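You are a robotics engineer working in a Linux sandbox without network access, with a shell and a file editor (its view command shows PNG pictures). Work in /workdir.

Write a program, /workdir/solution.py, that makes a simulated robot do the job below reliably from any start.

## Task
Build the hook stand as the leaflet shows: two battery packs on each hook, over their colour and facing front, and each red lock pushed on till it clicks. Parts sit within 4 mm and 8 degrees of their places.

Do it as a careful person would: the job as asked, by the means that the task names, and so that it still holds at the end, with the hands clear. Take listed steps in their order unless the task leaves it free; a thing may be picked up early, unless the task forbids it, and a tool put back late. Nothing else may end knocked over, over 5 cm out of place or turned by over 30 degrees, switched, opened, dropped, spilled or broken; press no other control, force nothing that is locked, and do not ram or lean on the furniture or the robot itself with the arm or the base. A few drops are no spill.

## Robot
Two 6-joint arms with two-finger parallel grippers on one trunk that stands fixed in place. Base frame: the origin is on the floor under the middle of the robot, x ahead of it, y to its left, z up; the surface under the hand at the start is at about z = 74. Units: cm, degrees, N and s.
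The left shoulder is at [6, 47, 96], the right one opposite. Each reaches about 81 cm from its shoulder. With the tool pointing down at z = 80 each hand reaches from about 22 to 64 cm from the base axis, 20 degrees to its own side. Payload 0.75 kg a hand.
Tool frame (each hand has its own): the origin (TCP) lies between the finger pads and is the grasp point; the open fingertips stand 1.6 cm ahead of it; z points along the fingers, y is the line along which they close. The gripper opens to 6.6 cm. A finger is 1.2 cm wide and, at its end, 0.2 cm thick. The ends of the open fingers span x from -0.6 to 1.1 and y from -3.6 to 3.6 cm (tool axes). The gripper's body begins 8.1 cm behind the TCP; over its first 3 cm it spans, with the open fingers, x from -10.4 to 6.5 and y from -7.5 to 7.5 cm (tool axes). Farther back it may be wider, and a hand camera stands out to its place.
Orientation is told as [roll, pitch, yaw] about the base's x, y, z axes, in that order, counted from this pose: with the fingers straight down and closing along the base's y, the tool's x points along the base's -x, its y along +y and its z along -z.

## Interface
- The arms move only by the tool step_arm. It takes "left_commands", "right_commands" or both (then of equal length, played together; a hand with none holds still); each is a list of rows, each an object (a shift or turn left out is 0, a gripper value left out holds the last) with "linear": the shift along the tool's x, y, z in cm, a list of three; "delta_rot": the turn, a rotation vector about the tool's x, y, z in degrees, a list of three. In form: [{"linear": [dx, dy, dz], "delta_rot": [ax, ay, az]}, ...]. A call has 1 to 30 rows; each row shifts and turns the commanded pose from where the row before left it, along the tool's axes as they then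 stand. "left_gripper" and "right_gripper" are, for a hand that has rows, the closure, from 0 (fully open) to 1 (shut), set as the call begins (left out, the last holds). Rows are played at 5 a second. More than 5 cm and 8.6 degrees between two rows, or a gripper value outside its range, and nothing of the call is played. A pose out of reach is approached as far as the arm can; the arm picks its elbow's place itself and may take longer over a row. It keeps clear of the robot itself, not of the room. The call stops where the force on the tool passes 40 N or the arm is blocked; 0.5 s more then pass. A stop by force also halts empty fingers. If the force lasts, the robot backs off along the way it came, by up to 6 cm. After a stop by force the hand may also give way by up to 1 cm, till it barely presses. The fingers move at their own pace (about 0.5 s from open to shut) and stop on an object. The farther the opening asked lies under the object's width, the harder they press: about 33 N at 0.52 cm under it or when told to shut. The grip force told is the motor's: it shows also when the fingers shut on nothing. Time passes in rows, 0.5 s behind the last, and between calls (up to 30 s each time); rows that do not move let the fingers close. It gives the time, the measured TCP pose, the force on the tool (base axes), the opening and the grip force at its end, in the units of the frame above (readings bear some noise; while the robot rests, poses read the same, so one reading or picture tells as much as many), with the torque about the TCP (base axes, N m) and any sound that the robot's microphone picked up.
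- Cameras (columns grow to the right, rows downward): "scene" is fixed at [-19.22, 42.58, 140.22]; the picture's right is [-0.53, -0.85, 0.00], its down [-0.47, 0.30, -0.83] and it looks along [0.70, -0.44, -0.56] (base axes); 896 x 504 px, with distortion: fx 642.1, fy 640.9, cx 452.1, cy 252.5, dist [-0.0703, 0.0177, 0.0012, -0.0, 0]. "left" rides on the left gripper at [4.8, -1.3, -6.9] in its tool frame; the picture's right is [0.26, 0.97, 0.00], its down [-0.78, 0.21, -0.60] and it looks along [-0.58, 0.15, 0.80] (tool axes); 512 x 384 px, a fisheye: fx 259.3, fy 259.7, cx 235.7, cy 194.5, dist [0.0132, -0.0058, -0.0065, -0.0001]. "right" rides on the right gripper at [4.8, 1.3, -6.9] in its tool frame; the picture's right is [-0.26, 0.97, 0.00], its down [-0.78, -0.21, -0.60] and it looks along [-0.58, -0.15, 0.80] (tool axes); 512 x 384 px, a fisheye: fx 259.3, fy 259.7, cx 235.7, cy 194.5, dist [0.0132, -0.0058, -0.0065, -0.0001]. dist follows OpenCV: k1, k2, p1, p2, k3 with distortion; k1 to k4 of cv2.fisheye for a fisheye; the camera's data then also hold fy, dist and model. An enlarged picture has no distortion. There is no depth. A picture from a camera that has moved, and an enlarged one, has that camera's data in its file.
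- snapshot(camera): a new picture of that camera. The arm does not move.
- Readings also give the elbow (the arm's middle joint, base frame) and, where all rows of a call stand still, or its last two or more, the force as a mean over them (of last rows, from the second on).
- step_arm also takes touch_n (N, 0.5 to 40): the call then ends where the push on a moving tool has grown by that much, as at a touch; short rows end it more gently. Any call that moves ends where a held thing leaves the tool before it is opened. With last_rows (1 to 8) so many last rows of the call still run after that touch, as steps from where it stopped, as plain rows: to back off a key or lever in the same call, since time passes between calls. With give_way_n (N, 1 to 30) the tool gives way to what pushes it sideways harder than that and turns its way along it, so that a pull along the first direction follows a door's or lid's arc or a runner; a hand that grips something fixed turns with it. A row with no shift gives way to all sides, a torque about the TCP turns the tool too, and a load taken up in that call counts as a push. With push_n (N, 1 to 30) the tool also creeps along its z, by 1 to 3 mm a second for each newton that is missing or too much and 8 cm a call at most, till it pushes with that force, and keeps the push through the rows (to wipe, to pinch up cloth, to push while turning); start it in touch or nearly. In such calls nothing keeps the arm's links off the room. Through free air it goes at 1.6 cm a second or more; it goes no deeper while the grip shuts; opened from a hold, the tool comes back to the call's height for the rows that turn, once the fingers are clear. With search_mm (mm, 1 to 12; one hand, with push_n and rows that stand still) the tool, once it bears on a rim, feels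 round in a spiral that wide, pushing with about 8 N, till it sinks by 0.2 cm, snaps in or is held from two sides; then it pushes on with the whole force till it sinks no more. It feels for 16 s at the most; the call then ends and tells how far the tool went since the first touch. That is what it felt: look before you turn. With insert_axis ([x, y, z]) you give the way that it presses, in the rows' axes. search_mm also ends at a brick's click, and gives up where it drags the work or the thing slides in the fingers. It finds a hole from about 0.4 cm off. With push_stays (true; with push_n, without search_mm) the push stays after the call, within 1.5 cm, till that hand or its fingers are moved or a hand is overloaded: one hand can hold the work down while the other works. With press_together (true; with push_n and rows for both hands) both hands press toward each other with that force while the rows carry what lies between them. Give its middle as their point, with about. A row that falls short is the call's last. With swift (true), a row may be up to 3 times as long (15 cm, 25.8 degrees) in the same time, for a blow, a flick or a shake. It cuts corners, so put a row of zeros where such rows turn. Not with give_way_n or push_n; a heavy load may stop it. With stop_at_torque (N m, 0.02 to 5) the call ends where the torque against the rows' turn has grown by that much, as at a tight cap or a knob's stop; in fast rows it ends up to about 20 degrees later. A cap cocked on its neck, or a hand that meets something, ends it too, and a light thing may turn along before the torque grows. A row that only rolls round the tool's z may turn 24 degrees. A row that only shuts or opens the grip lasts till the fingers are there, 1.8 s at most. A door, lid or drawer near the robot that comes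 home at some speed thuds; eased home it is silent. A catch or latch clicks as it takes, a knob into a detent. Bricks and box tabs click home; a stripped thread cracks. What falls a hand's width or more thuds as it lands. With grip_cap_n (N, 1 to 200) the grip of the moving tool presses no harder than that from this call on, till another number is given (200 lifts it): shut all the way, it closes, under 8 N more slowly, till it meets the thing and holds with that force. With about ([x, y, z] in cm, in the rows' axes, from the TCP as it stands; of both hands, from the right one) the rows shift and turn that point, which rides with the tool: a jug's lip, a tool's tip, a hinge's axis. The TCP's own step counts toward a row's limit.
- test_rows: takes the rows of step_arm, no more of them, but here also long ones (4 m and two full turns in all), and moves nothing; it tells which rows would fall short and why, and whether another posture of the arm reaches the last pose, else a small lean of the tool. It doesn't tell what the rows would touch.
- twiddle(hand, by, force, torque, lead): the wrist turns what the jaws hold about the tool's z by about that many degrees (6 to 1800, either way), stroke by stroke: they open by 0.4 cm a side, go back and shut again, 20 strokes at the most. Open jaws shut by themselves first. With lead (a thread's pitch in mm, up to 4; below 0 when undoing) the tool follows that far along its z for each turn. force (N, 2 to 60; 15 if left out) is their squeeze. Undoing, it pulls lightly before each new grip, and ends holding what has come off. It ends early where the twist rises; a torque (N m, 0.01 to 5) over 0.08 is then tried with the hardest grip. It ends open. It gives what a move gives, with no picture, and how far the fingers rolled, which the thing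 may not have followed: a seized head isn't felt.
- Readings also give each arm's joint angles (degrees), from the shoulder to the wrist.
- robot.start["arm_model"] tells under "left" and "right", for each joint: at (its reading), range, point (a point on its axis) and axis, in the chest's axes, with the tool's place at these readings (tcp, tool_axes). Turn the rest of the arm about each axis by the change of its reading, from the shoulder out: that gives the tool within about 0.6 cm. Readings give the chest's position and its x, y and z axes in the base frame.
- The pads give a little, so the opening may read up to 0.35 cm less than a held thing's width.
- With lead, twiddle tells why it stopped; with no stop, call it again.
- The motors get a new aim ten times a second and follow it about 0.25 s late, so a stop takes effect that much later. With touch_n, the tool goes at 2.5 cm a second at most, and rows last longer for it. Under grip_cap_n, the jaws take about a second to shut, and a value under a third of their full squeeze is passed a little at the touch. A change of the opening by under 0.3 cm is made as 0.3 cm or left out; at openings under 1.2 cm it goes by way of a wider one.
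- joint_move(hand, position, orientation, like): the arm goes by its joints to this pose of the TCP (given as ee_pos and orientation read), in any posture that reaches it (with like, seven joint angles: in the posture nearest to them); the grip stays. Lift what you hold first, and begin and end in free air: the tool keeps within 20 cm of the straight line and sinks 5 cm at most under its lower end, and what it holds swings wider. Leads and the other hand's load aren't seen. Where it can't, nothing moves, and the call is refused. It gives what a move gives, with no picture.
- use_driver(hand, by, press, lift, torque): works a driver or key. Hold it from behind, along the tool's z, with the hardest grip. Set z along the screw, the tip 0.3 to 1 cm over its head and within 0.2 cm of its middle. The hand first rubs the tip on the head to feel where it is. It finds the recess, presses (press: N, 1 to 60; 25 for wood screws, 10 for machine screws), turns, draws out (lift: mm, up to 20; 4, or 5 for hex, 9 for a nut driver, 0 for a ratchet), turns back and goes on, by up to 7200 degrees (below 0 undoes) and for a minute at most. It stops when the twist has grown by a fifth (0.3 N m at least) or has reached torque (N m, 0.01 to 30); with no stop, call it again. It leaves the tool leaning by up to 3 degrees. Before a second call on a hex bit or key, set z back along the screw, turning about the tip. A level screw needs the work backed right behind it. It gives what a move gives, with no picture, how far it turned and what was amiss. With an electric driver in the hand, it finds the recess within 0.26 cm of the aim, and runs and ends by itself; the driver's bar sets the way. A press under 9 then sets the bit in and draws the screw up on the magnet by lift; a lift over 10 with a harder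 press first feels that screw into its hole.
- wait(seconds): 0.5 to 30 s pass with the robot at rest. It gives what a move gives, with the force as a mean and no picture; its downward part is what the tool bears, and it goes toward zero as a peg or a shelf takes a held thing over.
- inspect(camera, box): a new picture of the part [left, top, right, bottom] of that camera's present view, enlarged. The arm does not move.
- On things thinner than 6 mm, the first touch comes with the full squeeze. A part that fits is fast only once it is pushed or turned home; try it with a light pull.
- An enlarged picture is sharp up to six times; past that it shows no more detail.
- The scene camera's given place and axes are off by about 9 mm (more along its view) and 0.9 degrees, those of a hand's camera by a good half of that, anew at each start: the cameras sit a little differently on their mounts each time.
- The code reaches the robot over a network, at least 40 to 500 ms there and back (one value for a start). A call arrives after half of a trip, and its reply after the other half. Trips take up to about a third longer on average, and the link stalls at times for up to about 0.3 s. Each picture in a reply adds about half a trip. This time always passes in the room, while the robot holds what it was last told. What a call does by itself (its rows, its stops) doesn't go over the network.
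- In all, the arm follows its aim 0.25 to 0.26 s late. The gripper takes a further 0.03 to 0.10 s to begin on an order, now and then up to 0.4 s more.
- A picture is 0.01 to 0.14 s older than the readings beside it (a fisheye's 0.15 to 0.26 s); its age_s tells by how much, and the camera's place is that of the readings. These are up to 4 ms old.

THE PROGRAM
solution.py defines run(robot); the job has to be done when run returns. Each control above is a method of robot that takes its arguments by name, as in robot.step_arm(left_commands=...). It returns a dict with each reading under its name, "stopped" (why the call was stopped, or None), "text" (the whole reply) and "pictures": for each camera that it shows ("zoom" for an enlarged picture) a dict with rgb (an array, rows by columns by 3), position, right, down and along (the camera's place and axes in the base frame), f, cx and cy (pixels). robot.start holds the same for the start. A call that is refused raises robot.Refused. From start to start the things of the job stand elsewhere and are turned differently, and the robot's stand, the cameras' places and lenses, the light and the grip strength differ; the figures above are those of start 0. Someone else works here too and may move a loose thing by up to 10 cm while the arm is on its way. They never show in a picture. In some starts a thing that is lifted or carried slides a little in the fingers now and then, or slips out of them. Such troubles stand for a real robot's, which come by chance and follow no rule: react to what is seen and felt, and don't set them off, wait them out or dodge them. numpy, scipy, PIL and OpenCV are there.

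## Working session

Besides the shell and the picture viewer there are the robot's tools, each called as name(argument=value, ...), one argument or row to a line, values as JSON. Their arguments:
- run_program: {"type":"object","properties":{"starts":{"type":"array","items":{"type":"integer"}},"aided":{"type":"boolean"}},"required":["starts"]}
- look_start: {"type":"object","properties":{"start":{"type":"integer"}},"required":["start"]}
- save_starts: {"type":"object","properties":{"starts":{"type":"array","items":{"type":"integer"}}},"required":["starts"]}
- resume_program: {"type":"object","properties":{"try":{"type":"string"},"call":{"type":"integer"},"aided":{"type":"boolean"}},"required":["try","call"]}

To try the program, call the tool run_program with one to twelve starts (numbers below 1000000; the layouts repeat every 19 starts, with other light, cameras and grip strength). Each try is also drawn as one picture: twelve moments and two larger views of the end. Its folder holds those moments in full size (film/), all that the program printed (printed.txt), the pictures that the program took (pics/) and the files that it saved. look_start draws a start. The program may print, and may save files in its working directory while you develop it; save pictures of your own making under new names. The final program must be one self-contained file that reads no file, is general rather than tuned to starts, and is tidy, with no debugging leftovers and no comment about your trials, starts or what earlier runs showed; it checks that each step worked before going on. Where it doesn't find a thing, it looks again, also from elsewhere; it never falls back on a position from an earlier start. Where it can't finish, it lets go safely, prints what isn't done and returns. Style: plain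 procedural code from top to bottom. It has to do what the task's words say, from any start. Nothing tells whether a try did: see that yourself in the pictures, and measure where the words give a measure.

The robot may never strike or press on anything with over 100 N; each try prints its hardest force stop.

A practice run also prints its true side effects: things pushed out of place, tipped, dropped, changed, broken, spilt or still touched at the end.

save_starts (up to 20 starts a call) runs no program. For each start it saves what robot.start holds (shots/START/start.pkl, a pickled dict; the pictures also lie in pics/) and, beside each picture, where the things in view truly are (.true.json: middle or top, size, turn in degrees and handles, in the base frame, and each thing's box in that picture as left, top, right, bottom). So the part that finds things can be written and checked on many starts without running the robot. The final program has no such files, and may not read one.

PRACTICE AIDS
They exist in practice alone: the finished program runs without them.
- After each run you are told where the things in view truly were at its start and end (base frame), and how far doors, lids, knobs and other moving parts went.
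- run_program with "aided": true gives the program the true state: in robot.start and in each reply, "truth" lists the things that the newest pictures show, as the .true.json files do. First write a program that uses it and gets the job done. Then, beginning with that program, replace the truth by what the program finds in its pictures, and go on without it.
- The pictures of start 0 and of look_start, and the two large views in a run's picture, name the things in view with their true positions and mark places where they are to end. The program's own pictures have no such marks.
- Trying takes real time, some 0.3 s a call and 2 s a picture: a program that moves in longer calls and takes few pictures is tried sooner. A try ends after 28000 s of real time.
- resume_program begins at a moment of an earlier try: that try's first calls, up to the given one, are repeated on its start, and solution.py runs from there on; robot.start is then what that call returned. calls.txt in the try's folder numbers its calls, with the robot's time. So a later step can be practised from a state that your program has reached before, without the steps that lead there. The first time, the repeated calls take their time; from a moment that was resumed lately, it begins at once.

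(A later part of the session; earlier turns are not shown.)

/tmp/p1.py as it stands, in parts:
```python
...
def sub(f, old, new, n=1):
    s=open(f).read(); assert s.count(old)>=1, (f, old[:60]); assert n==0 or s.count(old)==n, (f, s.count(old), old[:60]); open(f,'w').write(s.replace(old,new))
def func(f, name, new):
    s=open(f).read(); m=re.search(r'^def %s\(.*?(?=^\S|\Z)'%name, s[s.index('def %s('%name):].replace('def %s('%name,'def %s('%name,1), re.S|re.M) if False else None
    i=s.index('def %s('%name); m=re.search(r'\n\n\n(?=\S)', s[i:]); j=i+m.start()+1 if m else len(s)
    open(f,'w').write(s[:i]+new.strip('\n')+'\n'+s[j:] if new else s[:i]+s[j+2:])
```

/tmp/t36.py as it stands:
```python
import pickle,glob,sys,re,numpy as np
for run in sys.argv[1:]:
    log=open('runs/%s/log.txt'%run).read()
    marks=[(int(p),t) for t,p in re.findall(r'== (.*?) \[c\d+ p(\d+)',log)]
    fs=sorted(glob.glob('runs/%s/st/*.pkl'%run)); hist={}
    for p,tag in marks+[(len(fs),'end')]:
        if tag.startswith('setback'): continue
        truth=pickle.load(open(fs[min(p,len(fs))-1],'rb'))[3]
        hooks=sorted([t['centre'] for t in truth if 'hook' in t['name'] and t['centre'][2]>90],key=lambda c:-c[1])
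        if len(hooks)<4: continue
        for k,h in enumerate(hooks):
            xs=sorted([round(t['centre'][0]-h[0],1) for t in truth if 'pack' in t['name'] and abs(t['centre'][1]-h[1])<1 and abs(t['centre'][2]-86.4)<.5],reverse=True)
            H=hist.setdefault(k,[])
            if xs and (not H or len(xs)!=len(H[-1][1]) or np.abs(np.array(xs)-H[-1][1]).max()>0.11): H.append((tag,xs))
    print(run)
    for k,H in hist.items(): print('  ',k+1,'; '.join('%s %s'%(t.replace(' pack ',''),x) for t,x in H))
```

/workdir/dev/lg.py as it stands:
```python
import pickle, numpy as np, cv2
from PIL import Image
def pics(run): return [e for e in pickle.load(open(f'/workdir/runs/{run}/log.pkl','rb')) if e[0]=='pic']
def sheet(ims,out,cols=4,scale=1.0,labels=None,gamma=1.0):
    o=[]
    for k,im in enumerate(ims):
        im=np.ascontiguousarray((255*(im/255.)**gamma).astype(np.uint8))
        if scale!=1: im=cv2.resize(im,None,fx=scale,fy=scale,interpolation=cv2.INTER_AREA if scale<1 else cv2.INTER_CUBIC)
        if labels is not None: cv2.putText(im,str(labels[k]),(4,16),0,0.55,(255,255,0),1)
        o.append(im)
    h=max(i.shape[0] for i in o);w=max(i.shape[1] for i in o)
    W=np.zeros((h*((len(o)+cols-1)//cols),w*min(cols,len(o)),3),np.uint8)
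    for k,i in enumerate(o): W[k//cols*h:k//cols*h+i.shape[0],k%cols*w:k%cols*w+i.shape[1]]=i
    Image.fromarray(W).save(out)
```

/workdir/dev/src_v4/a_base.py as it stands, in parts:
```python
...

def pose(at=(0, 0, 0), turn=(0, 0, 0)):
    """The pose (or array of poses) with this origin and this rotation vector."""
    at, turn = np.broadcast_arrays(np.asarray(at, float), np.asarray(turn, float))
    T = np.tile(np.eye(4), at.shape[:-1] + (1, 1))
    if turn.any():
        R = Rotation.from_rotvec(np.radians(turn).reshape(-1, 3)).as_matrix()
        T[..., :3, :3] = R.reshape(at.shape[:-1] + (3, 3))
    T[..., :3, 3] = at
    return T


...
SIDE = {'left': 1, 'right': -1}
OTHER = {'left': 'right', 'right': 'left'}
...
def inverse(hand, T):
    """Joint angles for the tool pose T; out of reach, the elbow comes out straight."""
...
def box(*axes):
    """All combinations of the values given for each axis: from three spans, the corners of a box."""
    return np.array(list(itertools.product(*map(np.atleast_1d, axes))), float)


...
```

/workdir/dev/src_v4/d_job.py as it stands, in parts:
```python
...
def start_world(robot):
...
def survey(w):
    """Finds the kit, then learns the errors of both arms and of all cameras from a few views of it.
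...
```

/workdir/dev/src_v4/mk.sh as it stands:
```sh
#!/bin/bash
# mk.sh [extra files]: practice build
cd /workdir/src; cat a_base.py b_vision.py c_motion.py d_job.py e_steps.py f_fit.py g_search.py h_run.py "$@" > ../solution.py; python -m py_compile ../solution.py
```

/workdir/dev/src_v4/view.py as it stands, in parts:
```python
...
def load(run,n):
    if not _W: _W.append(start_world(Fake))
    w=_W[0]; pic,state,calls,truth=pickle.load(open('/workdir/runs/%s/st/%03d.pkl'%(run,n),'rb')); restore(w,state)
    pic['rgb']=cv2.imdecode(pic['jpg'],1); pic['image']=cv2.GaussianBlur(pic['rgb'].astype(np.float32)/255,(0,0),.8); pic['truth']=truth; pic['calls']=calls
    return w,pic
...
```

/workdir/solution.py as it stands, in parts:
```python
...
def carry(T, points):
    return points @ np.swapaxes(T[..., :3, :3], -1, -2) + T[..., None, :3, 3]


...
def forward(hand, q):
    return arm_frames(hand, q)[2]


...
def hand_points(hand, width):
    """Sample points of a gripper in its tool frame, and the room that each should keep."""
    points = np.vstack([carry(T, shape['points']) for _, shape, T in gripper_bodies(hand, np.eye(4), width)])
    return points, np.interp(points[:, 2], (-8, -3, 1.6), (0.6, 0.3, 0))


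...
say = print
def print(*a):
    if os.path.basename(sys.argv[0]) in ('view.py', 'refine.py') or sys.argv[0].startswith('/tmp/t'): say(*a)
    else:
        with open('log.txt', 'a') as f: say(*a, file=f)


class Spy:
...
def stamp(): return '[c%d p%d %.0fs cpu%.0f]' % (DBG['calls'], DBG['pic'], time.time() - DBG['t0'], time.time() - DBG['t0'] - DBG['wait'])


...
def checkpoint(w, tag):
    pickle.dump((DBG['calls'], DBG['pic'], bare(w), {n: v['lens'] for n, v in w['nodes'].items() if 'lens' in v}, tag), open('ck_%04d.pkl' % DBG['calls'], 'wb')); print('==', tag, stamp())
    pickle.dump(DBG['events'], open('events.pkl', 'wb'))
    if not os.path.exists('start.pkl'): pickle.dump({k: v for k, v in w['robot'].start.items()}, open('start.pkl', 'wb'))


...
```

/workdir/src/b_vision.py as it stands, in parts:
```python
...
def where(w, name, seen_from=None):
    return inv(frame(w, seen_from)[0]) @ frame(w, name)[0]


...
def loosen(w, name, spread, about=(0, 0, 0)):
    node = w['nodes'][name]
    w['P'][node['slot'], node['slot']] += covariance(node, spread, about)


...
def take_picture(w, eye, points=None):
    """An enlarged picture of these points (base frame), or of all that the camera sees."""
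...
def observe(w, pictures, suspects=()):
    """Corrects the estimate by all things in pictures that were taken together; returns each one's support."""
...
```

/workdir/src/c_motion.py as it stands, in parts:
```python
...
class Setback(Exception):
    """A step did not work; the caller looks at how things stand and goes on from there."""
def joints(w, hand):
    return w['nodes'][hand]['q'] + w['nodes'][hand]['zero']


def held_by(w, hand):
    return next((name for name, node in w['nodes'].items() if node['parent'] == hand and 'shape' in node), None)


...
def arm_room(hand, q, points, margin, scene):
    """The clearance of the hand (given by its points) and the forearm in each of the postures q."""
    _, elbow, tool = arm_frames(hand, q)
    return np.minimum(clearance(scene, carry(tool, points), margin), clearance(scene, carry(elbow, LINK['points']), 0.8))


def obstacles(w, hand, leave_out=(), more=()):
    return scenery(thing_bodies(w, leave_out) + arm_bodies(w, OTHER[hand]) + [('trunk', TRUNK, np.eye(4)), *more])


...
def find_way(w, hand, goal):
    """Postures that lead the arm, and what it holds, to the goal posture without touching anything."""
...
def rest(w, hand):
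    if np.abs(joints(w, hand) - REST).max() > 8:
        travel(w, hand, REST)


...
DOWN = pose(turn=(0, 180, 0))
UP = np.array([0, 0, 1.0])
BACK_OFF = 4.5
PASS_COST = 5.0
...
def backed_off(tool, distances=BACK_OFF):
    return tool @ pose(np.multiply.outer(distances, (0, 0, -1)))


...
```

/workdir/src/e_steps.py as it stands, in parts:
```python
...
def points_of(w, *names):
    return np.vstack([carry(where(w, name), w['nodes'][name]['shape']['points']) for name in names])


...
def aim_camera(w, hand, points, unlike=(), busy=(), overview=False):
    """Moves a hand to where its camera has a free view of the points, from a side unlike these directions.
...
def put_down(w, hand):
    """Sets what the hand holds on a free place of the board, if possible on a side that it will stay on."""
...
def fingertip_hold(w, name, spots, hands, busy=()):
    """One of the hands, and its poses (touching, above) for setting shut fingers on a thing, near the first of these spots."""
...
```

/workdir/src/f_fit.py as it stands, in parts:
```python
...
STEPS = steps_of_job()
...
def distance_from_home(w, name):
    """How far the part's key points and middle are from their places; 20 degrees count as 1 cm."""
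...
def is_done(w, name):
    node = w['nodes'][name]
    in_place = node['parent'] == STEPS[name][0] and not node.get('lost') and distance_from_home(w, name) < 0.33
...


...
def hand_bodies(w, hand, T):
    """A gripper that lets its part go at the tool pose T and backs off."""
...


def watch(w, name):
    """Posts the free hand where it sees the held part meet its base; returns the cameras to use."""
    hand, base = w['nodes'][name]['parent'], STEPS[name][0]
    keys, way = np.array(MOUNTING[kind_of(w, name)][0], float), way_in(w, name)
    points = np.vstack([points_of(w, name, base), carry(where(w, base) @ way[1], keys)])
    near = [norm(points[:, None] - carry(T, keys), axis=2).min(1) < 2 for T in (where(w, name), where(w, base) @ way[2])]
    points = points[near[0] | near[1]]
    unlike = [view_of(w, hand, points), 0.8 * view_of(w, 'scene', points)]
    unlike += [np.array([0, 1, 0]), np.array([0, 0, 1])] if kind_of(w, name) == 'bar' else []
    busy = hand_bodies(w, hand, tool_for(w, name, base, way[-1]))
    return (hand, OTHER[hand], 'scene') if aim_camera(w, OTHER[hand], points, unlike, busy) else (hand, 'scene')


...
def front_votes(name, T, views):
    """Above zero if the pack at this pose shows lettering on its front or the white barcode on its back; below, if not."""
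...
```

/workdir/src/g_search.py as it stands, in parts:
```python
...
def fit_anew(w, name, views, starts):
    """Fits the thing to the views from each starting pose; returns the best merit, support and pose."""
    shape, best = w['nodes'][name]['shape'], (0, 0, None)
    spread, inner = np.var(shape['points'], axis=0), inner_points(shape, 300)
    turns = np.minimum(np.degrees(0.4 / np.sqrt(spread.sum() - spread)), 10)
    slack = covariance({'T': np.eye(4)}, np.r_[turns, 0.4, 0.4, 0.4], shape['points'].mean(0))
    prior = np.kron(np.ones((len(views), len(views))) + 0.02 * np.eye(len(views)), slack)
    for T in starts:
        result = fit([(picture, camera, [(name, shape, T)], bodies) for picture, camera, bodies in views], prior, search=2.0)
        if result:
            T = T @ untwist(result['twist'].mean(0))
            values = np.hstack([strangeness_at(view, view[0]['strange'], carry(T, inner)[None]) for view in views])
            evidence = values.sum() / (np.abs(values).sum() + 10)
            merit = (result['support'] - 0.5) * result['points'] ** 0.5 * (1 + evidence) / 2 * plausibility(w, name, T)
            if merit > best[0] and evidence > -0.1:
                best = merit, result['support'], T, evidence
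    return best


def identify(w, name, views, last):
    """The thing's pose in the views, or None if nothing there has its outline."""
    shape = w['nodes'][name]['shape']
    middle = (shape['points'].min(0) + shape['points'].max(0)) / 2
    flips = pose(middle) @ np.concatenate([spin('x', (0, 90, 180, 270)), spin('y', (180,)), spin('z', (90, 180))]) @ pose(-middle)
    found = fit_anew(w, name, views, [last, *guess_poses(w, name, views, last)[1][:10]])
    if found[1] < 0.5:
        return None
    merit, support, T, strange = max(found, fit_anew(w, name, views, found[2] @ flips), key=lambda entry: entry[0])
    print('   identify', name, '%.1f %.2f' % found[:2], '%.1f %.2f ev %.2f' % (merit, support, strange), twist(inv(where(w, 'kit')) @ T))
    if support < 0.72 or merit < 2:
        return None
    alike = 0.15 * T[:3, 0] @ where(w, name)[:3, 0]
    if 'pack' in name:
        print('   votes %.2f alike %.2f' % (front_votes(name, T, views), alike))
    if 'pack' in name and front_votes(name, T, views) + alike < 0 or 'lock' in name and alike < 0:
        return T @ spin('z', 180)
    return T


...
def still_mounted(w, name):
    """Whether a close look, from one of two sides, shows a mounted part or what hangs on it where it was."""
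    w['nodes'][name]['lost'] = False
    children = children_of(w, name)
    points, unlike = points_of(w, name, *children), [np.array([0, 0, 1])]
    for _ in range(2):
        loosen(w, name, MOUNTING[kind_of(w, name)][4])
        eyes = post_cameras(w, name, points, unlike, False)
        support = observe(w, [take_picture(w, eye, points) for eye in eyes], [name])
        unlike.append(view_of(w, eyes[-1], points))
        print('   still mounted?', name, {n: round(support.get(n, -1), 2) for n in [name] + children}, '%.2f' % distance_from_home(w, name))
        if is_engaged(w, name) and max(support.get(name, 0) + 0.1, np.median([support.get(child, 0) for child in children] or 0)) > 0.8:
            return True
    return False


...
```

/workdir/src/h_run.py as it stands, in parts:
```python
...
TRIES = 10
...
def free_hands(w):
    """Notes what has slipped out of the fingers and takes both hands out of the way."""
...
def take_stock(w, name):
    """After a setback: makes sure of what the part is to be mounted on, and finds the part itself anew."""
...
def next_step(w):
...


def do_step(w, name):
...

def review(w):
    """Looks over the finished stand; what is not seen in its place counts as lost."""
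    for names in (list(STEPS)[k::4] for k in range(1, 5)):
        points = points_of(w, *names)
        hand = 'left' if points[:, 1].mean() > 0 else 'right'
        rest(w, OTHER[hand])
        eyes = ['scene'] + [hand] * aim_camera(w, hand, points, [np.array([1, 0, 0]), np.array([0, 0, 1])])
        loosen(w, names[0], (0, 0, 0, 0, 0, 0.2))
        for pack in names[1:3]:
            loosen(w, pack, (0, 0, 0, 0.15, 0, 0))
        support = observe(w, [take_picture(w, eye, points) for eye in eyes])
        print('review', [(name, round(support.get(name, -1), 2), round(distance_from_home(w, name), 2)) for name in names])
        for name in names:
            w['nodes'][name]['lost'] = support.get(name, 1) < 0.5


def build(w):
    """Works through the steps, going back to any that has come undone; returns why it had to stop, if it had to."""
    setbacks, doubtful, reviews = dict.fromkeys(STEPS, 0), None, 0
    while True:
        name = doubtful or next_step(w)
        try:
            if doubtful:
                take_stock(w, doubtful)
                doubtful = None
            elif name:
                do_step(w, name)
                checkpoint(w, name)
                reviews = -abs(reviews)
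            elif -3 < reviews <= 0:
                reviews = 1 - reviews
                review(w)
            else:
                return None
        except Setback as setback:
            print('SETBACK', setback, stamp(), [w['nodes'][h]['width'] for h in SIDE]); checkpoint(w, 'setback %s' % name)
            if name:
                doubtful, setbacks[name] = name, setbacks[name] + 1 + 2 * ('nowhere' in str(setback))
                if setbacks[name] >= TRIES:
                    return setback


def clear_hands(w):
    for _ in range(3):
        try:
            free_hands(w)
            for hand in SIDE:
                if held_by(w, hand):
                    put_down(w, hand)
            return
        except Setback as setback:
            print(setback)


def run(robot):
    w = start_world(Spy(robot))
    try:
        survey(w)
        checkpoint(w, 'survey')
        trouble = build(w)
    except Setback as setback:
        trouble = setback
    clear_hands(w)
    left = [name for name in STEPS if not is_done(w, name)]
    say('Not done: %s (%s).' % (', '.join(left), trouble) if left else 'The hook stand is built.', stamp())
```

```bash
cd /workdir; cat > /tmp/t37.py <<'E'
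import pickle,sys,glob,numpy as np
sys.path.insert(0,'/workdir')
from solution import *
XY={0:(35.8,-5),1:(35.8,10),2:(40.8,0),3:(40.8,-5),4:(35.8,0),5:(40.8,5),6:(35.8,0),7:(35.8,5),8:(40.8,-10),9:(30.8,0),10:(40.8,10),11:(30.8,-5),12:(30.8,-5),13:(40.8,-5),14:(30.8,-10),15:(30.8,5),16:(40.8,0),17:(30.8,0),18:(45.8,5)}
for f in sorted(glob.glob('runs/%s_start*/plays.pkl'%sys.argv[1])):
    s=int(f.split('start')[1].split('/')[0]); x,y=XY[s%19]; P=pickle.load(open(f,'rb')); best={}
    for p in P:
        pts=carry(forward(p['hand'],p['path']),hand_points(p['hand'],4)[0][::6]).reshape(-1,3)-[x+20,y,74]
        for key,m in (('side',(abs(pts[:,1])>46)&(pts[:,0]>-29)),('far',(abs(pts[:,1])>53)&(pts[:,0]>-29)),('back',pts[:,0]>12)):
            if m.any():
                q=pts[m][pts[m][:,2].argmin()]
                if key not in best or q[2]<best[key][0][2]: best[key]=q,p['call']
    say(s,' '.join('%s %s c%d'%(k,v[0].round(0),v[1]) for k,v in best.items()))
E
python /tmp/t37.py '02[34]'; python - <<'E'
import sys; sys.path.insert(0,'/workdir/dev')
import cv2,glob,numpy as np
ims=[]
for L in range(19):
    f=glob.glob('/workdir/shots/%d/pics/*scene.png'%L)
    ims.append(cv2.resize(cv2.imread(f[0]),(320,180),interpolation=cv2.INTER_AREA))
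ims.append(ims[0]*0)
cv2.imwrite('/tmp/a.png',np.vstack([np.hstack(ims[i:i+4]) for i in range(0,20,4)]))
E
```

```text
39 side [-17. -46.  10.] c998 far [-15. -53.  18.] c992 back [17. 14. 12.] c1223
41 side [-10.  49.   8.] c720 far [-6. 53. 12.] c717
46 side [-5. 48.  8.] c663 far [-5. 53. 12.] c474
47 side [-8. 47. 25.] c170 back [ 14. -19.   5.] c54 far [ -3. -54.  48.] c105
48 side [-10. -46.   8.] c271 far [-17. -54.  23.] c931 back [12. 27. 21.] c704
56 side [ -6. -47.   7.] c297 far [-6. 54. 13.] c576
1 side [-19. -46.  10.] c964 far [-19. -53.  24.] c646 back [15. 42. 20.] c510
3 side [-7. 49.  8.] c712 far [-6. 53. 12.] c709
43 side [-14.  48.   1.] c675 far [-15.  54.   3.] c675 back [12. 29. 23.] c895
75 side [ -6. -47.   7.] c276 far [-6. 53. 13.] c473
8 side [-5. 48.  8.] c700 far [-1. 54. 10.] c1089
9 side [ -8. -47.  10.] c972 back [ 13. -20.   4.] c56 far [-0. 53. 18.] c530
```

View /tmp/a.png

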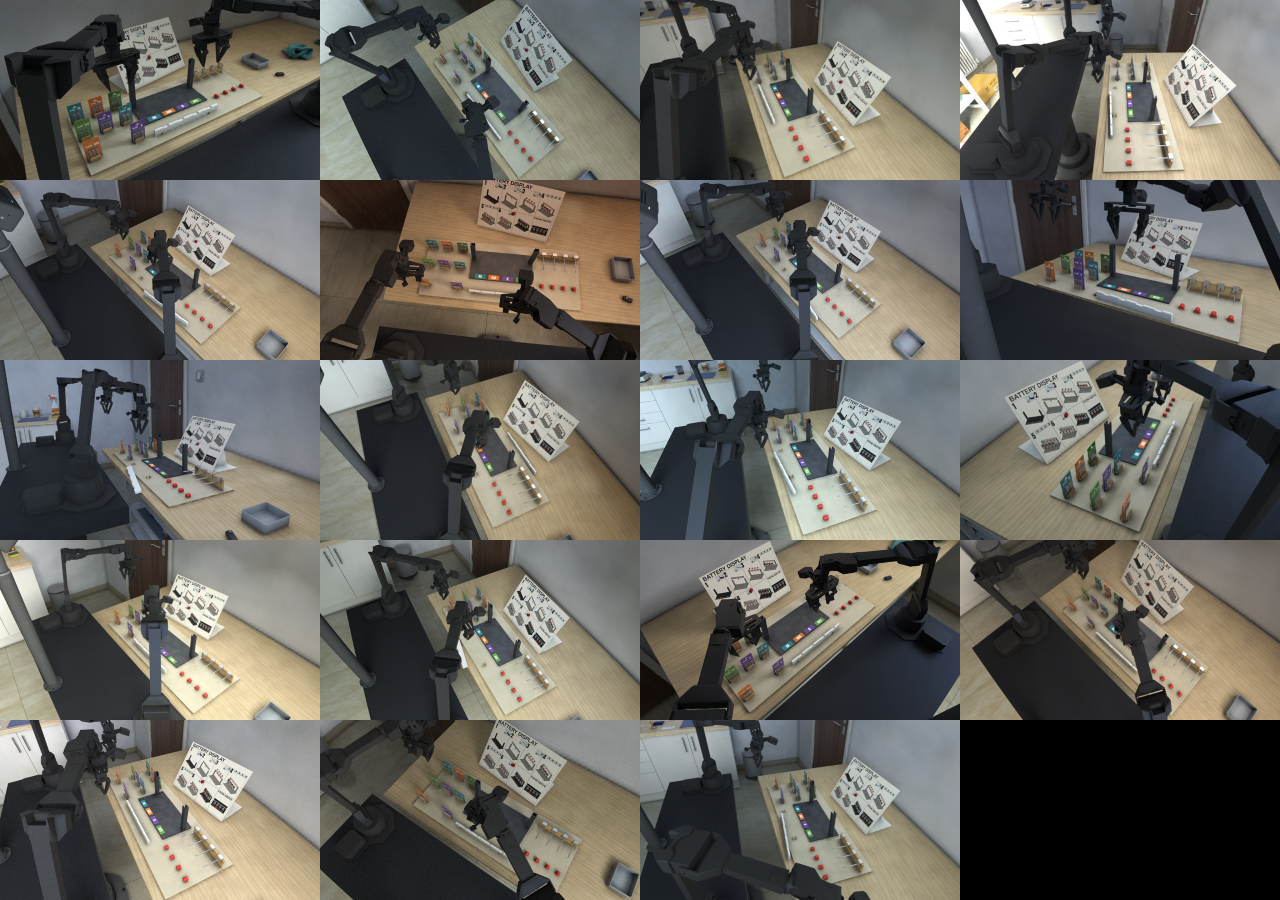

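```bash
cd /workdir/src; cat > /tmp/e2.py <<'E'
exec(open('/tmp/p1.py').read())
func('h_run.py','review','''def review(w):
    """Looks over the finished stand, hook by hook; what is not seen in its place counts as lost."""
    for hook, *packs, lock in (list(STEPS)[k::4] for k in range(1, 5)):
        names = [hook, *packs, lock]
        points = points_of(w, *names)
        hand = 'left' if points[:, 1].mean() > 0 else 'right'
        rest(w, OTHER[hand])
        eyes = ['scene'] + [hand] * aim_camera(w, hand, points, [AHEAD, UP])
        loosen(w, hook, (0, 0, 0, 0, 0, 0.2))
        for pack in packs:
            loosen(w, pack, (0, 0, 0, 0.15, 0, 0))
        support = observe(w, [take_picture(w, eye, points) for eye in eyes])
        print('review', ' '.join('%s %.2f %.2f;' % (name, support.get(name, -1), distance_from_home(w, name)) for name in names))  #D
        for name in names:
            w['nodes'][name]['lost'] = support.get(name, 1) < 0.5
''')
func('h_run.py','build','''def build(w):
    """Works through the steps and reviews the result, going back to any step that has come undone."""
    setbacks, doubtful, reviewed = dict.fromkeys([*STEPS, None], 0), None, False
    for _ in range(TRIES * len(STEPS)):
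        name = doubtful or next_step(w)
        try:
            if doubtful:
                take_stock(w, doubtful)
                doubtful = None
            elif name:
                reviewed = False
                do_step(w, name)
                checkpoint(w, name)  #D
            elif not reviewed:
                free_hands(w)
                review(w)
                reviewed = True
            else:
                return
        except Setback as setback:
            print('SETBACK', setback, stamp(), [w['nodes'][h]['width'] for h in SIDE]); checkpoint(w, 'setback %s' % name)  #D
            doubtful = name
            setbacks[name] += 3 if 'nowhere' in str(setback) else 1
            if setbacks[name] >= TRIES:
                raise
    raise Setback('steps keep coming undone')
''')
func('h_run.py','clear_hands','''def clear_hands(w):
    """Sets down whatever the hands hold and takes them to rest."""
    for _ in range(3):
        try:
            free_hands(w)
            for hand in SIDE:
                if held_by(w, hand):
                    put_down(w, hand)
            return
        except Setback as setback:
            print('While clearing the hands: %s.' % setback)
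''')
func('h_run.py','run','''def run(robot):
    robot = Spy(robot)  #D
    w = start_world(robot)
    try:
        survey(w)
        checkpoint(w, 'survey')  #D
        build(w)
    except Setback as setback:
        print('Stopping, since %s.' % setback)
    clear_hands(w)
    undone = [name for name in STEPS if not is_done(w, name)]
    print('Not done: %s.' % ', '.join(undone) if undone else 'The hook stand is built.')
    say(open('log.txt').readlines()[-1], stamp())  #D
''')
sub('c_motion.py',"UP = np.array([0, 0, 1.0])\n","")
sub('a_base.py',"def pose(","AHEAD, LEFT, UP = np.eye(3)\n\n\ndef pose(")
sub('g_search.py',"best = merit, result['support'], T, evidence","best = merit, result['support'], T")
sub('g_search.py',"merit, support, T, strange = max(","merit, support, T = max(")
sub('g_search.py',"'%.1f %.2f ev %.2f' % (merit, support, strange)","'%.1f %.2f' % (merit, support)")
sub('g_search.py',"""    if 'pack' in name:
        print('   votes %.2f alike %.2f' % (front_votes(name, T, views), alike))
""","""    if 'pack' in name: print('   votes %.2f alike %.2f' % (front_votes(name, T, views), alike))  #D
""")
sub('g_search.py',"[np.array([0, 0, 1])]","[UP]")
sub('f_fit.py',"[np.array([0, 1, 0]), np.array([0, 0, 1])]","[LEFT, UP]")
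import re
for f in 'c_motion e_steps f_fit g_search'.split():
    s=open(f+'.py').read(); s=re.sub(r"^( +print\(.*?)(  #D)?$",r"\1  #D",s,flags=re.M); open(f+'.py','w').write(s)
E
python /tmp/e2.py; cat > fin.sh <<'E'
#!/bin/bash
# fin.sh: the final build, without the practice lines
cd /workdir/src; cat a_base.py b_vision.py c_motion.py d_job.py e_steps.py f_fit.py g_search.py h_run.py | grep -v '  #D$' > ../solution.py; python -m py_compile ../solution.py
E
chmod +x fin.sh; ./fin.sh; grep -n "print\|DBG\|stamp\|say(\|checkpoint\|Spy" ../solution.py; wc ../solution.py; sed -n 1,58p a_base.py; sed -n '/^def gravity_torque/,/^def kit_solids/p' a_base.py
```

```text
2222:            print('While clearing the hands: %s.' % setback)
2231:        print('Stopping, since %s.' % setback)
2234:    print('Not done: %s.' % ', '.join(undone) if undone else 'The hook stand is built.')
  2234  14623 111070 ../solution.py
"""Builds the hook stand: crossbar, four hooks, two rounds of packs, four locks.

The program keeps one estimate (a Kalman filter) of the arms' joint errors, the cameras' mounts and
the poses of all parts, and corrects it by fitting the parts' outlines to enlarged pictures.  Each
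part is looked at, picked, passed to the other hand if need be, measured in the fingers, fitted and
checked.  Units are cm and degrees; poses are 4 x 4 matrices; a twist is a turn followed by a shift.
"""
import itertools

import cv2
import numpy as np
from numpy.linalg import inv, norm, solve
from scipy.spatial import ConvexHull
from scipy.spatial.transform import Rotation

RANDOM = np.random.default_rng(0)


# ---------------------------------------------------------------- poses

AHEAD, LEFT, UP = np.eye(3)


def pose(at=(0, 0, 0), turn=(0, 0, 0)):
    """The pose (or array of poses) with this origin and this rotation vector."""
    at, turn = np.broadcast_arrays(np.asarray(at, float), np.asarray(turn, float))
    T = np.tile(np.eye(4), at.shape[:-1] + (1, 1))
    if turn.any():
        R = Rotation.from_rotvec(np.radians(turn).reshape(-1, 3)).as_matrix()
        T[..., :3, :3] = R.reshape(at.shape[:-1] + (3, 3))
    T[..., :3, 3] = at
    return T


def spin(axis, angle):
    """A turn (or array of turns) about the axis 'x', 'y' or 'z'."""
    i, j = {'x': (1, 2), 'y': (2, 0), 'z': (0, 1)}[axis]
    angle = np.radians(angle)
    T = np.tile(np.eye(4), np.shape(angle) + (1, 1))
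    T[..., i, i] = T[..., j, j] = np.cos(angle)
    T[..., j, i] = np.sin(angle)
    T[..., i, j] = -np.sin(angle)
    return T


def twist(T):
    turn = Rotation.from_matrix(T[..., :3, :3]).as_rotvec(degrees=True)
    return np.concatenate([turn, T[..., :3, 3]], axis=-1)


def untwist(d):
    return pose(d[..., 3:], d[..., :3])


def adjoint(T):
    """Takes a small twist in the frame T into the frame that T is given in."""
    A = np.kron(np.eye(2), T[:3, :3])
    A[3:, :3] = np.radians(np.cross(T[:3, 3], T[:3, :3].T).T)
def gravity_torque(hand, q):
    """The arm's own weight on each joint, in N m."""
    _, elbow, tool = arm_frames(hand, q + np.vstack([np.zeros(6), np.eye(6) * 0.01]))
    energy = 0.0981 * (0.75 * elbow[:, 2, 3] + (0.35 * tool @ [0, 0, -HAND, 1] + 0.9 * tool @ [-1.5, 0, -11.5, 1])[:, 2])
    return (energy[0] - energy[1:]) / np.radians(0.01)


# ---------------------------------------------------------------- shapes, made of convex solids

COLOURS = {
    'vague': (0.4, 0.4, 0.4), 'table': (0.62, 0.50, 0.33), 'board': (0.62, 0.60, 0.52), 'wood': (0.55, 0.40, 0.22),
    'dark': (0.20, 0.21, 0.23), 'black': (0.10, 0.10, 0.10), 'white': (0.72, 0.74, 0.75), 'steel': (0.45, 0.47, 0.52),
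    'wire': (0.45, 0.47, 0.52), 'red': (0.65, 0.12, 0.12), 'teal': (0.15, 0.42, 0.47), 'orange': (0.75, 0.35, 0.12),
    'purple': (0.35, 0.18, 0.52), 'green': (0.28, 0.52, 0.16)}
MATERIALS = list(COLOURS)
VAGUE, TABLE = 0, 1     # these two hide and obstruct, but their edges are not used
EDGE_ERROR = np.array([{'wire': 0.06, 'steel': 0.03}.get(material, 0.02) for material in MATERIALS])
MOST_PLANES = 14


def span(half, middle=0.0):
    return middle - half, middle + half


def box(*axes):
    """All combinations of the values given for each axis: from three spans, the corners of a box."""
    return np.array(list(itertools.product(*map(np.atleast_1d, axes))), float)


def capped(x, y, z, cx, cy, cz):
    """A box with its top edges chamfered."""
    return np.vstack([box(x, y, (z[0], z[1] - cz)), box((x[0] + cx, x[1] - cx), (y[0] + cy, y[1] - cy), z[1])])


def lathe(rings, sides):
    """A round solid along x, from (x, radius) pairs."""
    a = np.arange(sides) * 2 * np.pi / sides
    return np.vstack([np.c_[np.full(sides, x), r * np.cos(a), r * np.sin(a)] for x, r in rings])


def make_shape(solids, spacing=0.5):
    """Edges (for outlines), planes (for rays and clearances) and sample points of (material, corners) solids."""
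    edges, planes, points = [], [], []
    for k, (_, corners) in enumerate(solids):
        hull = ConvexHull(corners)
        faces, face_of = np.unique(hull.equations.round(6), axis=0, return_inverse=True)
        face_of = face_of.ravel()
        for t, triangle in enumerate(hull.simplices):
            for c, neighbour in enumerate(hull.neighbors[t]):
                n1, n2 = faces[face_of[t], :3], faces[face_of[neighbour], :3]
                if face_of[t] < face_of[neighbour] and n1 @ n2 < 0.99999:
                    a, b = corners[np.delete(triangle, c)]
                    edges.append(np.r_[a, b, n1, n2, k])
                    points.append(np.linspace(a, b, int(norm(b - a) / spacing) + 2))
        if len(faces) > MOST_PLANES:
            normals = np.vstack([lathe([(0, 1)], MOST_PLANES - 2), (1, 0, 0), (-1, 0, 0)])
            faces = np.c_[normals, -(corners @ normals.T).max(0)]
        planes.append(np.resize(faces, (MOST_PLANES, 4)))
        grid = box(*[np.linspace(lo, hi, int((hi - lo) / (2 * spacing)) + 2) for lo, hi in zip(corners.min(0), corners.max(0))])
        points.append(grid[(grid @ faces[:, :3].T + faces[:, 3]).max(1) < 1e-4])
    edges, points, planes = np.array(edges), np.vstack(points), np.array(planes)
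    a, b, n1, n2, solid = *np.split(edges[:, :12], 4, axis=1), edges[:, 12].astype(int)
    crease = np.array([solids[k][0] == 'steel' for k in solid])
    for beside in (0.08 * n1 - 0.04 * n2, 0.08 * n2 - 0.04 * n1):
        crease &= ((planes[..., :3] @ ((a + b) / 2 + beside).T + planes[..., 3:]).max(1) > 0).all(0)
    return {'a': a, 'b': b, 'n1': n1, 'n2': n2, 'solid': solid, 'crease': crease, 'planes': planes,
            'corners': np.array([box(*zip(c.min(0), c.max(0))) for _, c in solids]),
            'material': np.array([MATERIALS.index(m) for m, _ in solids]),
            'points': points[np.unique(np.round(points / (0.6 * spacing)), axis=0, return_index=True)[1]]}


def resting_turns(shape):
    """Poses that lay a shape, centred, on the ground z = 0 with one face of its hull each; and those faces' areas."""
    points = shape['points']
    hull = ConvexHull(points)
    corners = points[hull.simplices]
    faces, face_of = np.unique(hull.equations.round(4), axis=0, return_inverse=True)
    areas = np.bincount(face_of.ravel(), norm(np.cross(corners[:, 1] - corners[:, 0], corners[:, 2] - corners[:, 0]), axis=1))
    best = np.argsort(-areas)[:12]
    axes = unit(np.cross(faces[best, :3], (0, 0, -1)) + [1e-6, 0, 0])
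    turns = pose(turn=axes * np.degrees(np.arccos(np.clip(-faces[best, 2:3], -1, 1))))
    turned = carry(turns, points)
    return pose(-np.c_[turned[..., :2].mean(1), turned[..., 2].min(1)]) @ turns, areas[best]


# The gripper, in the tool's frame; a finger's y counts from its pad.
FINGER_SECTIONS = [box((-0.15, 0.86), (0, 0.13), 1.6), box((-1.9, 1.81), (0.49, 2.28), -3.2),
                   box((-2.8, 2.95), (0.55, 2.85), -4.6), box((-3.1, 2.95), (0.6, 2.9), -7.7)]
FINGER_SOLIDS = [(m, np.vstack(FINGER_SECTIONS[k:k + 2])) for k, m in enumerate(('black', 'vague', 'vague'))]
FINGER = {s: make_shape([(m, corners * [1, s, 1]) for m, corners in FINGER_SOLIDS], 0.6) for s in (1, -1)}
PALM = {hand: make_shape([('vague', box((-2.6, 2.2), span(7.6), (-10.8, -7.7))),
                          ('vague', box((2.2, 6.7), span(1.1, -1.5 * s), (-9.9, -7.6))),
                          ('vague', box((-11.2, -2.6), span(2.7), (-14.6, -9.6))),
                          ('vague', box(span(3.0), span(3.0), (-23, -10.8)))], 0.9) for hand, s in SIDE.items()}
LINK = make_shape([('vague', box(span(3.0), span(3.0), (-2, 29)))], 2.0)
TRUNK = make_shape([('vague', box((-15, 17.5), span(65), (75, 83.5)))]
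                   + [('vague', box(span(8, 6), span(8, 47 * s), (83, 99))) for s in (1, -1)], 20)

# The kit.  Its frame lies on the board, x away from the robot; the leaflet gives the order of the colours.
LABELS = {'teal': 11.1, 'orange': 3.7, 'purple': -3.7, 'green': -11.1}
PACK_SLOTS = [(-18.5, 22.3, 'purple'), (-18.5, 39.5, 'orange'), (-7.5, 22.3, 'teal'), (-7.5, 39.5, 'green'),
              (-7.5, 30.9, 'purple'), (3.5, 22.3, 'green'), (3.5, 30.9, 'orange'), (3.5, 39.5, 'teal')]
RACK_PLACES = [-22.2 - 5.8 * k for k in range(4)]
BOARD_TOP = 74.8
BAR_SEAT, NOTCH_FLOOR, PEG_TIP = 14.55, 2.52, -9.0
PEG = pose((0, 0, -1.595), (0, 1.15, 0))      # a hook's peg runs along the -x of this frame
HOLE_MIDDLE, HANG_POINT = 3.38, 3.83


def finger_pair(width):
    return make_shape([(m, (corners + [0, width / 2, 0]) * [1, s, 1]) for s in (1, -1) for m, corners in FINGER_SOLIDS], 5)


def kit_solids():
```

```bash
cd /workdir; cd src; ./mk.sh dbg.py; cd ..; (OMP_NUM_THREADS=1 python src/mock.py 18 nudge:lock_1 > /tmp/m18.txt 2>&1 &) ; OMP_NUM_THREADS=1 timeout 570 python src/mock.py 14 drop:lock_3 > /tmp/m14.txt 2>&1; sleep 5; cat /tmp/m18.txt /tmp/m14.txt; grep -E "SETBACK|review" runs/mock_start1{4,8}/log.txt | cut -c1-200
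```

```text
EVENT nudge lock 1
The hook stand is built.
 [c1070 p553 274s cpu206]
truly off: [] unused []
EVENT drop lock 3
Not done: lock 3, lock 4.
 [c1276 p677 366s cpu275]
truly off: ['lock 3', 'lock 4'] unused []
runs/mock_start14/log.txt:SETBACK the right arm stopped: the held thing left the tool [c866 p456 193s cpu133] [0.0, 0]
runs/mock_start14/log.txt:SETBACK the lock 3 has turned in the fingers [c900 p473 208s cpu145] [1.7, np.float64(1.813688746496848)]
runs/mock_start14/log.txt:SETBACK the left arm finds no free way [c940 p497 229s cpu163] [0.0, np.float64(1.813688746496848)]
runs/mock_start14/log.txt:SETBACK the left arm finds no free way [c981 p521 250s cpu181] [0.0, np.float64(1.813688746496848)]
runs/mock_start14/log.txt:SETBACK the left arm finds no free way [c1024 p545 272s cpu199] [0.0, np.float64(1.813688746496848)]
runs/mock_start14/log.txt:SETBACK the lock 3 does not sit right [c1086 p572 290s cpu214] [0.0, 4.3]
runs/mock_start14/log.txt:SETBACK the left arm finds no free way [c1146 p605 319s cpu237] [0.0, np.float64(1.7707006292541905)]
runs/mock_start14/log.txt:SETBACK the left arm finds no free way [c1186 p629 335s cpu250] [0.0, np.float64(1.7707006292541905)]
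runs/mock_start14/log.txt:SETBACK the left arm finds no free way [c1227 p653 351s cpu263] [0.0, np.float64(1.7707006292541905)]
runs/mock_start14/log.txt:SETBACK the left arm finds no free way [c1266 p677 365s cpu274] [0.0, np.float64(1.7707006292541905)]
runs/mock_start18/log.txt:SETBACK the right arm finds no free way [c519 p278 130s cpu96] [3.56, 6.6]
runs/mock_start18/log.txt:SETBACK the green pack 2 is not where it was thought to be [c701 p379 167s cpu122] [np.float64(0.6637203083568124), 6.6]
runs/mock_start18/log.txt:SETBACK the lock 1 is not where it was thought to be [c770 p420 204s cpu154] [3.56, 3.7]
runs/mock_start18/log.txt:review hook 1 0.75 0.01; teal pack 1 0.99 0.01; teal pack 2 0.98 0.01; lock 1 0.82 0.05;
runs/mock_start18/log.txt:review hook 2 0.77 0.02; orange pack 1 0.99 0.02; orange pack 2 0.97 0.03; lock 2 0.86 0.04;
runs/mock_start18/log.txt:review hook 3 0.75 0.02; purple pack 1 0.97 0.04; purple pack 2 0.95 0.04; lock 3 0.84 0.06;
runs/mock_start18/log.txt:review hook 4 0.80 0.01; green pack 1 0.98 0.01; green pack 2 0.98 0.02; lock 4 0.75 0.07;
```

```bash
cd /workdir; grep -E "bear down|SETBACK|plan lock" runs/mock_start14/log.txt | cut -c1-170; grep -B4 "no free way" runs/mock_start18/log.txt | cut -c1-170; cat > /tmp/t38.py <<'E'
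import sys
exec(open('/workdir/src/view.py').read().split("def overlay")[0])
run,n,name=sys.argv[1],int(sys.argv[2]),sys.argv[3]
w,pic=load(run,n)
hand=w['nodes'][name]['parent']
spots = sorted(box(-10, np.arange(-15, 16, 3), 0.6), key=lambda spot: abs(spot[1] - 0.6 * where(w, name, 'stand')[1, 3]))
helper, poses = fingertip_hold(w, 'stand', spots, [OTHER[hand]], hand_bodies(w, hand, where(w, hand)))
w['nodes'][helper]['width']=0
goal=inverse(helper,where(w,'stand')@poses[1]); say('from',joints(w,helper),'to',goal,'other',joints(w,hand), where(w,hand)[:3,2],where(w,hand)[:3,0])
say('room',arm_room(helper,np.array([joints(w,helper),goal]),*hand_points(helper,0),obstacles(w,helper)))
for d in (2,4,6,8,12): say(d,arm_room(helper,inverse(helper,backed_off(where(w,'stand')@poses[1],d))[None],*hand_points(helper,0),obstacles(w,helper)),end=' ')
for k in range(4):
    t=time.time()
    try: say(len(find_way(w,helper,goal)),time.time()-t)
    except Setback as e: say(e,time.time()-t)
E
python /tmp/t38.py mock_start14 497 "lock 3"
```

```text
plan lock 1 4.4 r pt[-0.1,0,0] z[0,0,-1] y[0,1,0] width 6.60 [c721 p399 160s cpu109]
plan lock 1 3.6 r pt[-0.1,0,0] z[-0.1,0,-1] y[0,1,0] width 1.75 [c738 p406 164s cpu112]
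bear down stand left 0.4 [-10.   6.   1.] [ 0.5  0.  -0.9] [c760 p421 171s cpu117]
plan lock 2 1.6 r pt[-0.1,0,0] z[0,0,-1] y[0,1,0] width 5.10 [c782 p424 174s cpu119]
plan lock 2 0.3 r pt[-0.1,0,0] z[0,0,-1] y[0,1,0] width 1.75 [c799 p431 177s cpu121]
bear down stand left 1.4 [-10.   3.   1.] [ 0.7  0.  -0.7] [c821 p446 185s cpu127]
plan lock 3 1.4 r pt[-0.1,0,0] z[-0.2,0,-1] y[0,1,0] width 5.10 [c845 p449 189s cpu130]
plan lock 3 0.3 r pt[-0.1,0,0] z[-0.2,0,-1] y[0,1,0] width 1.75 [c863 p456 192s cpu133]
SETBACK the right arm stopped: the held thing left the tool [c866 p456 193s cpu133] [0.0, 0]
plan lock 3 1.0 r pt[-0.1,0,0] z[0.2,-0.9,0.4] y[0,0.4,0.9] width 1.70 [c878 p463 199s cpu139]
plan lock 3 0.1 r pt[-0.1,0,0] z[0.2,-0.9,0.4] y[0,0.4,0.9] width 1.81 [c894 p470 205s cpu143]
SETBACK the lock 3 has turned in the fingers [c900 p473 208s cpu145] [1.7, np.float64(1.813688746496848)]
plan lock 3 3.0 r pt[-0.1,0,0] z[0.6,0.5,-0.6] y[0,0.7,0.7] width 1.81 [c914 p482 217s cpu153]
bear down stand left 2.2 [-10.   0.   1.] [ 0.7 -0.3 -0.7] [c938 p497 226s cpu160]
SETBACK the left arm finds no free way [c940 p497 229s cpu163] [0.0, np.float64(1.813688746496848)]
plan lock 3 6.0 r pt[-0.1,0,0] z[0.6,0.7,-0.3] y[0,0.3,1] width 1.81 [c956 p506 238s cpu171]
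bear down stand left 1.7 [-10.   0.   1.] [ 0.7 -0.3 -0.7] [c979 p521 248s cpu178]
SETBACK the left arm finds no free way [c981 p521 250s cpu181] [0.0, np.float64(1.813688746496848)]
plan lock 3 9.0 r pt[-0.1,0,0] z[0.6,-0.1,-0.8] y[0,1,0.1] width 1.81 [c1000 p530 259s cpu189]
bear down stand left 2.2 [-10.   0.   1.] [ 0.7 -0.3 -0.7] [c1022 p545 269s cpu197]
SETBACK the left arm finds no free way [c1024 p545 272s cpu199] [0.0, np.float64(1.813688746496848)]
plan lock 3 12.0 r pt[-0.1,0,0] z[0.6,0.7,0.3] y[0,0.4,0.9] width 1.81 [c1039 p554 280s cpu206]
bear down stand left 2.2 [-10.   3.   1.] [ 0.7 -0.3 -0.7] [c1063 p569 286s cpu210]
SETBACK the lock 3 does not sit right [c1086 p572 290s cpu214] [0.0, 4.3]
plan lock 3 inf NONE  [c1107 p583 300s cpu222]
plan lock 3 3.0 r pt[-0.1,0,0] z[0.5,0.8,0.3] y[0,0.4,0.9] width 4.30 DARING 1.0 [c1107 p583 304s cpu226]
plan lock 3 0.0 r pt[-0.1,0,0] z[0.6,0.8,0.3] y[0,0.4,0.9] width 1.77 DARING 1.0 [c1123 p590 307s cpu228]
bear down stand left 1.9 [-10.   0.   1.] [ 0.7 -0.3 -0.7] [c1144 p605 317s cpu235]
SETBACK the left arm finds no free way [c1146 p605 319s cpu237] [0.0, np.float64(1.7707006292541905)]
plan lock 3 3.0 r pt[-0.1,0,0] z[0.6,0.1,-0.8] y[0,1,0.1] width 1.77 DARING 1.0 [c1160 p614 327s cpu244]
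bear down stand left 2.2 [-10.   3.   1.] [ 0.7 -0.3 -0.7] [c1184 p629 333s cpu248]
SETBACK the left arm finds no free way [c1186 p629 335s cpu250] [0.0, np.float64(1.7707006292541905)]
plan lock 3 6.0 r pt[-0.1,0,0] z[0.6,-0.7,-0.2] y[0,0.3,0.9] width 1.77 DARING 1.0 [c1201 p638 343s cpu257]
bear down stand left 2.2 [-10.   3.   1.] [ 0.7 -0.3 -0.7] [c1225 p653 349s cpu261]
SETBACK the left arm finds no free way [c1227 p653 351s cpu263] [0.0, np.float64(1.7707006292541905)]
plan lock 3 9.0 r pt[-0.1,0,0] z[0.6,-0.8,0] y[0,0,1] width 1.77 DARING 1.0 [c1242 p662 358s cpu269]
bear down stand left 2.2 [-10.   3.   1.] [ 0.7 -0.3 -0.7] [c1264 p677 363s cpu273]
SETBACK the left arm finds no free way [c1266 p677 365s cpu274] [0.0, np.float64(1.7707006292541905)]
placed [ 0.03  0.06 -0.02 -0.    0.01  0.07]
final [-0.    0.14 -0.01 -0.   -0.    0.01] 0.99
== green pack 1 [c519 p278 126s cpu92]
plan teal pack 2 1.8 l pt[0,0,3.4] z[0.5,0,-0.9] y[0,1,0] width 3.56 [c519 p278 126s cpu92]
SETBACK the right arm finds no free way [c519 p278 130s cpu96] [3.56, 6.6]
bear down stand left 2.2 [-10.   0.   1.] [ 0.7 -0.3 -0.7] [c0 p0 1s cpu1]
from [ 35.75  21.22 113.05 104.89  54.21 135.81] to [ 68.79  57.11  60.28 -51.78  40.61 -54.57] other [ 57.65  18.53 102.82 -46.96  49.36 -92.51] [ 0.62 -0.05 -0.78] [ 0.78 -0.    0.62]
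room [2.   0.45]
2 [0.09] 4 [0.23] 6 [-0.83] 8 [-2.6] 12 [-2.39] the left arm finds no free way 2.4226040840148926
the left arm finds no free way 3.1627683639526367
the left arm finds no free way 2.2987060546875
the left arm finds no free way 3.3650624752044678
```

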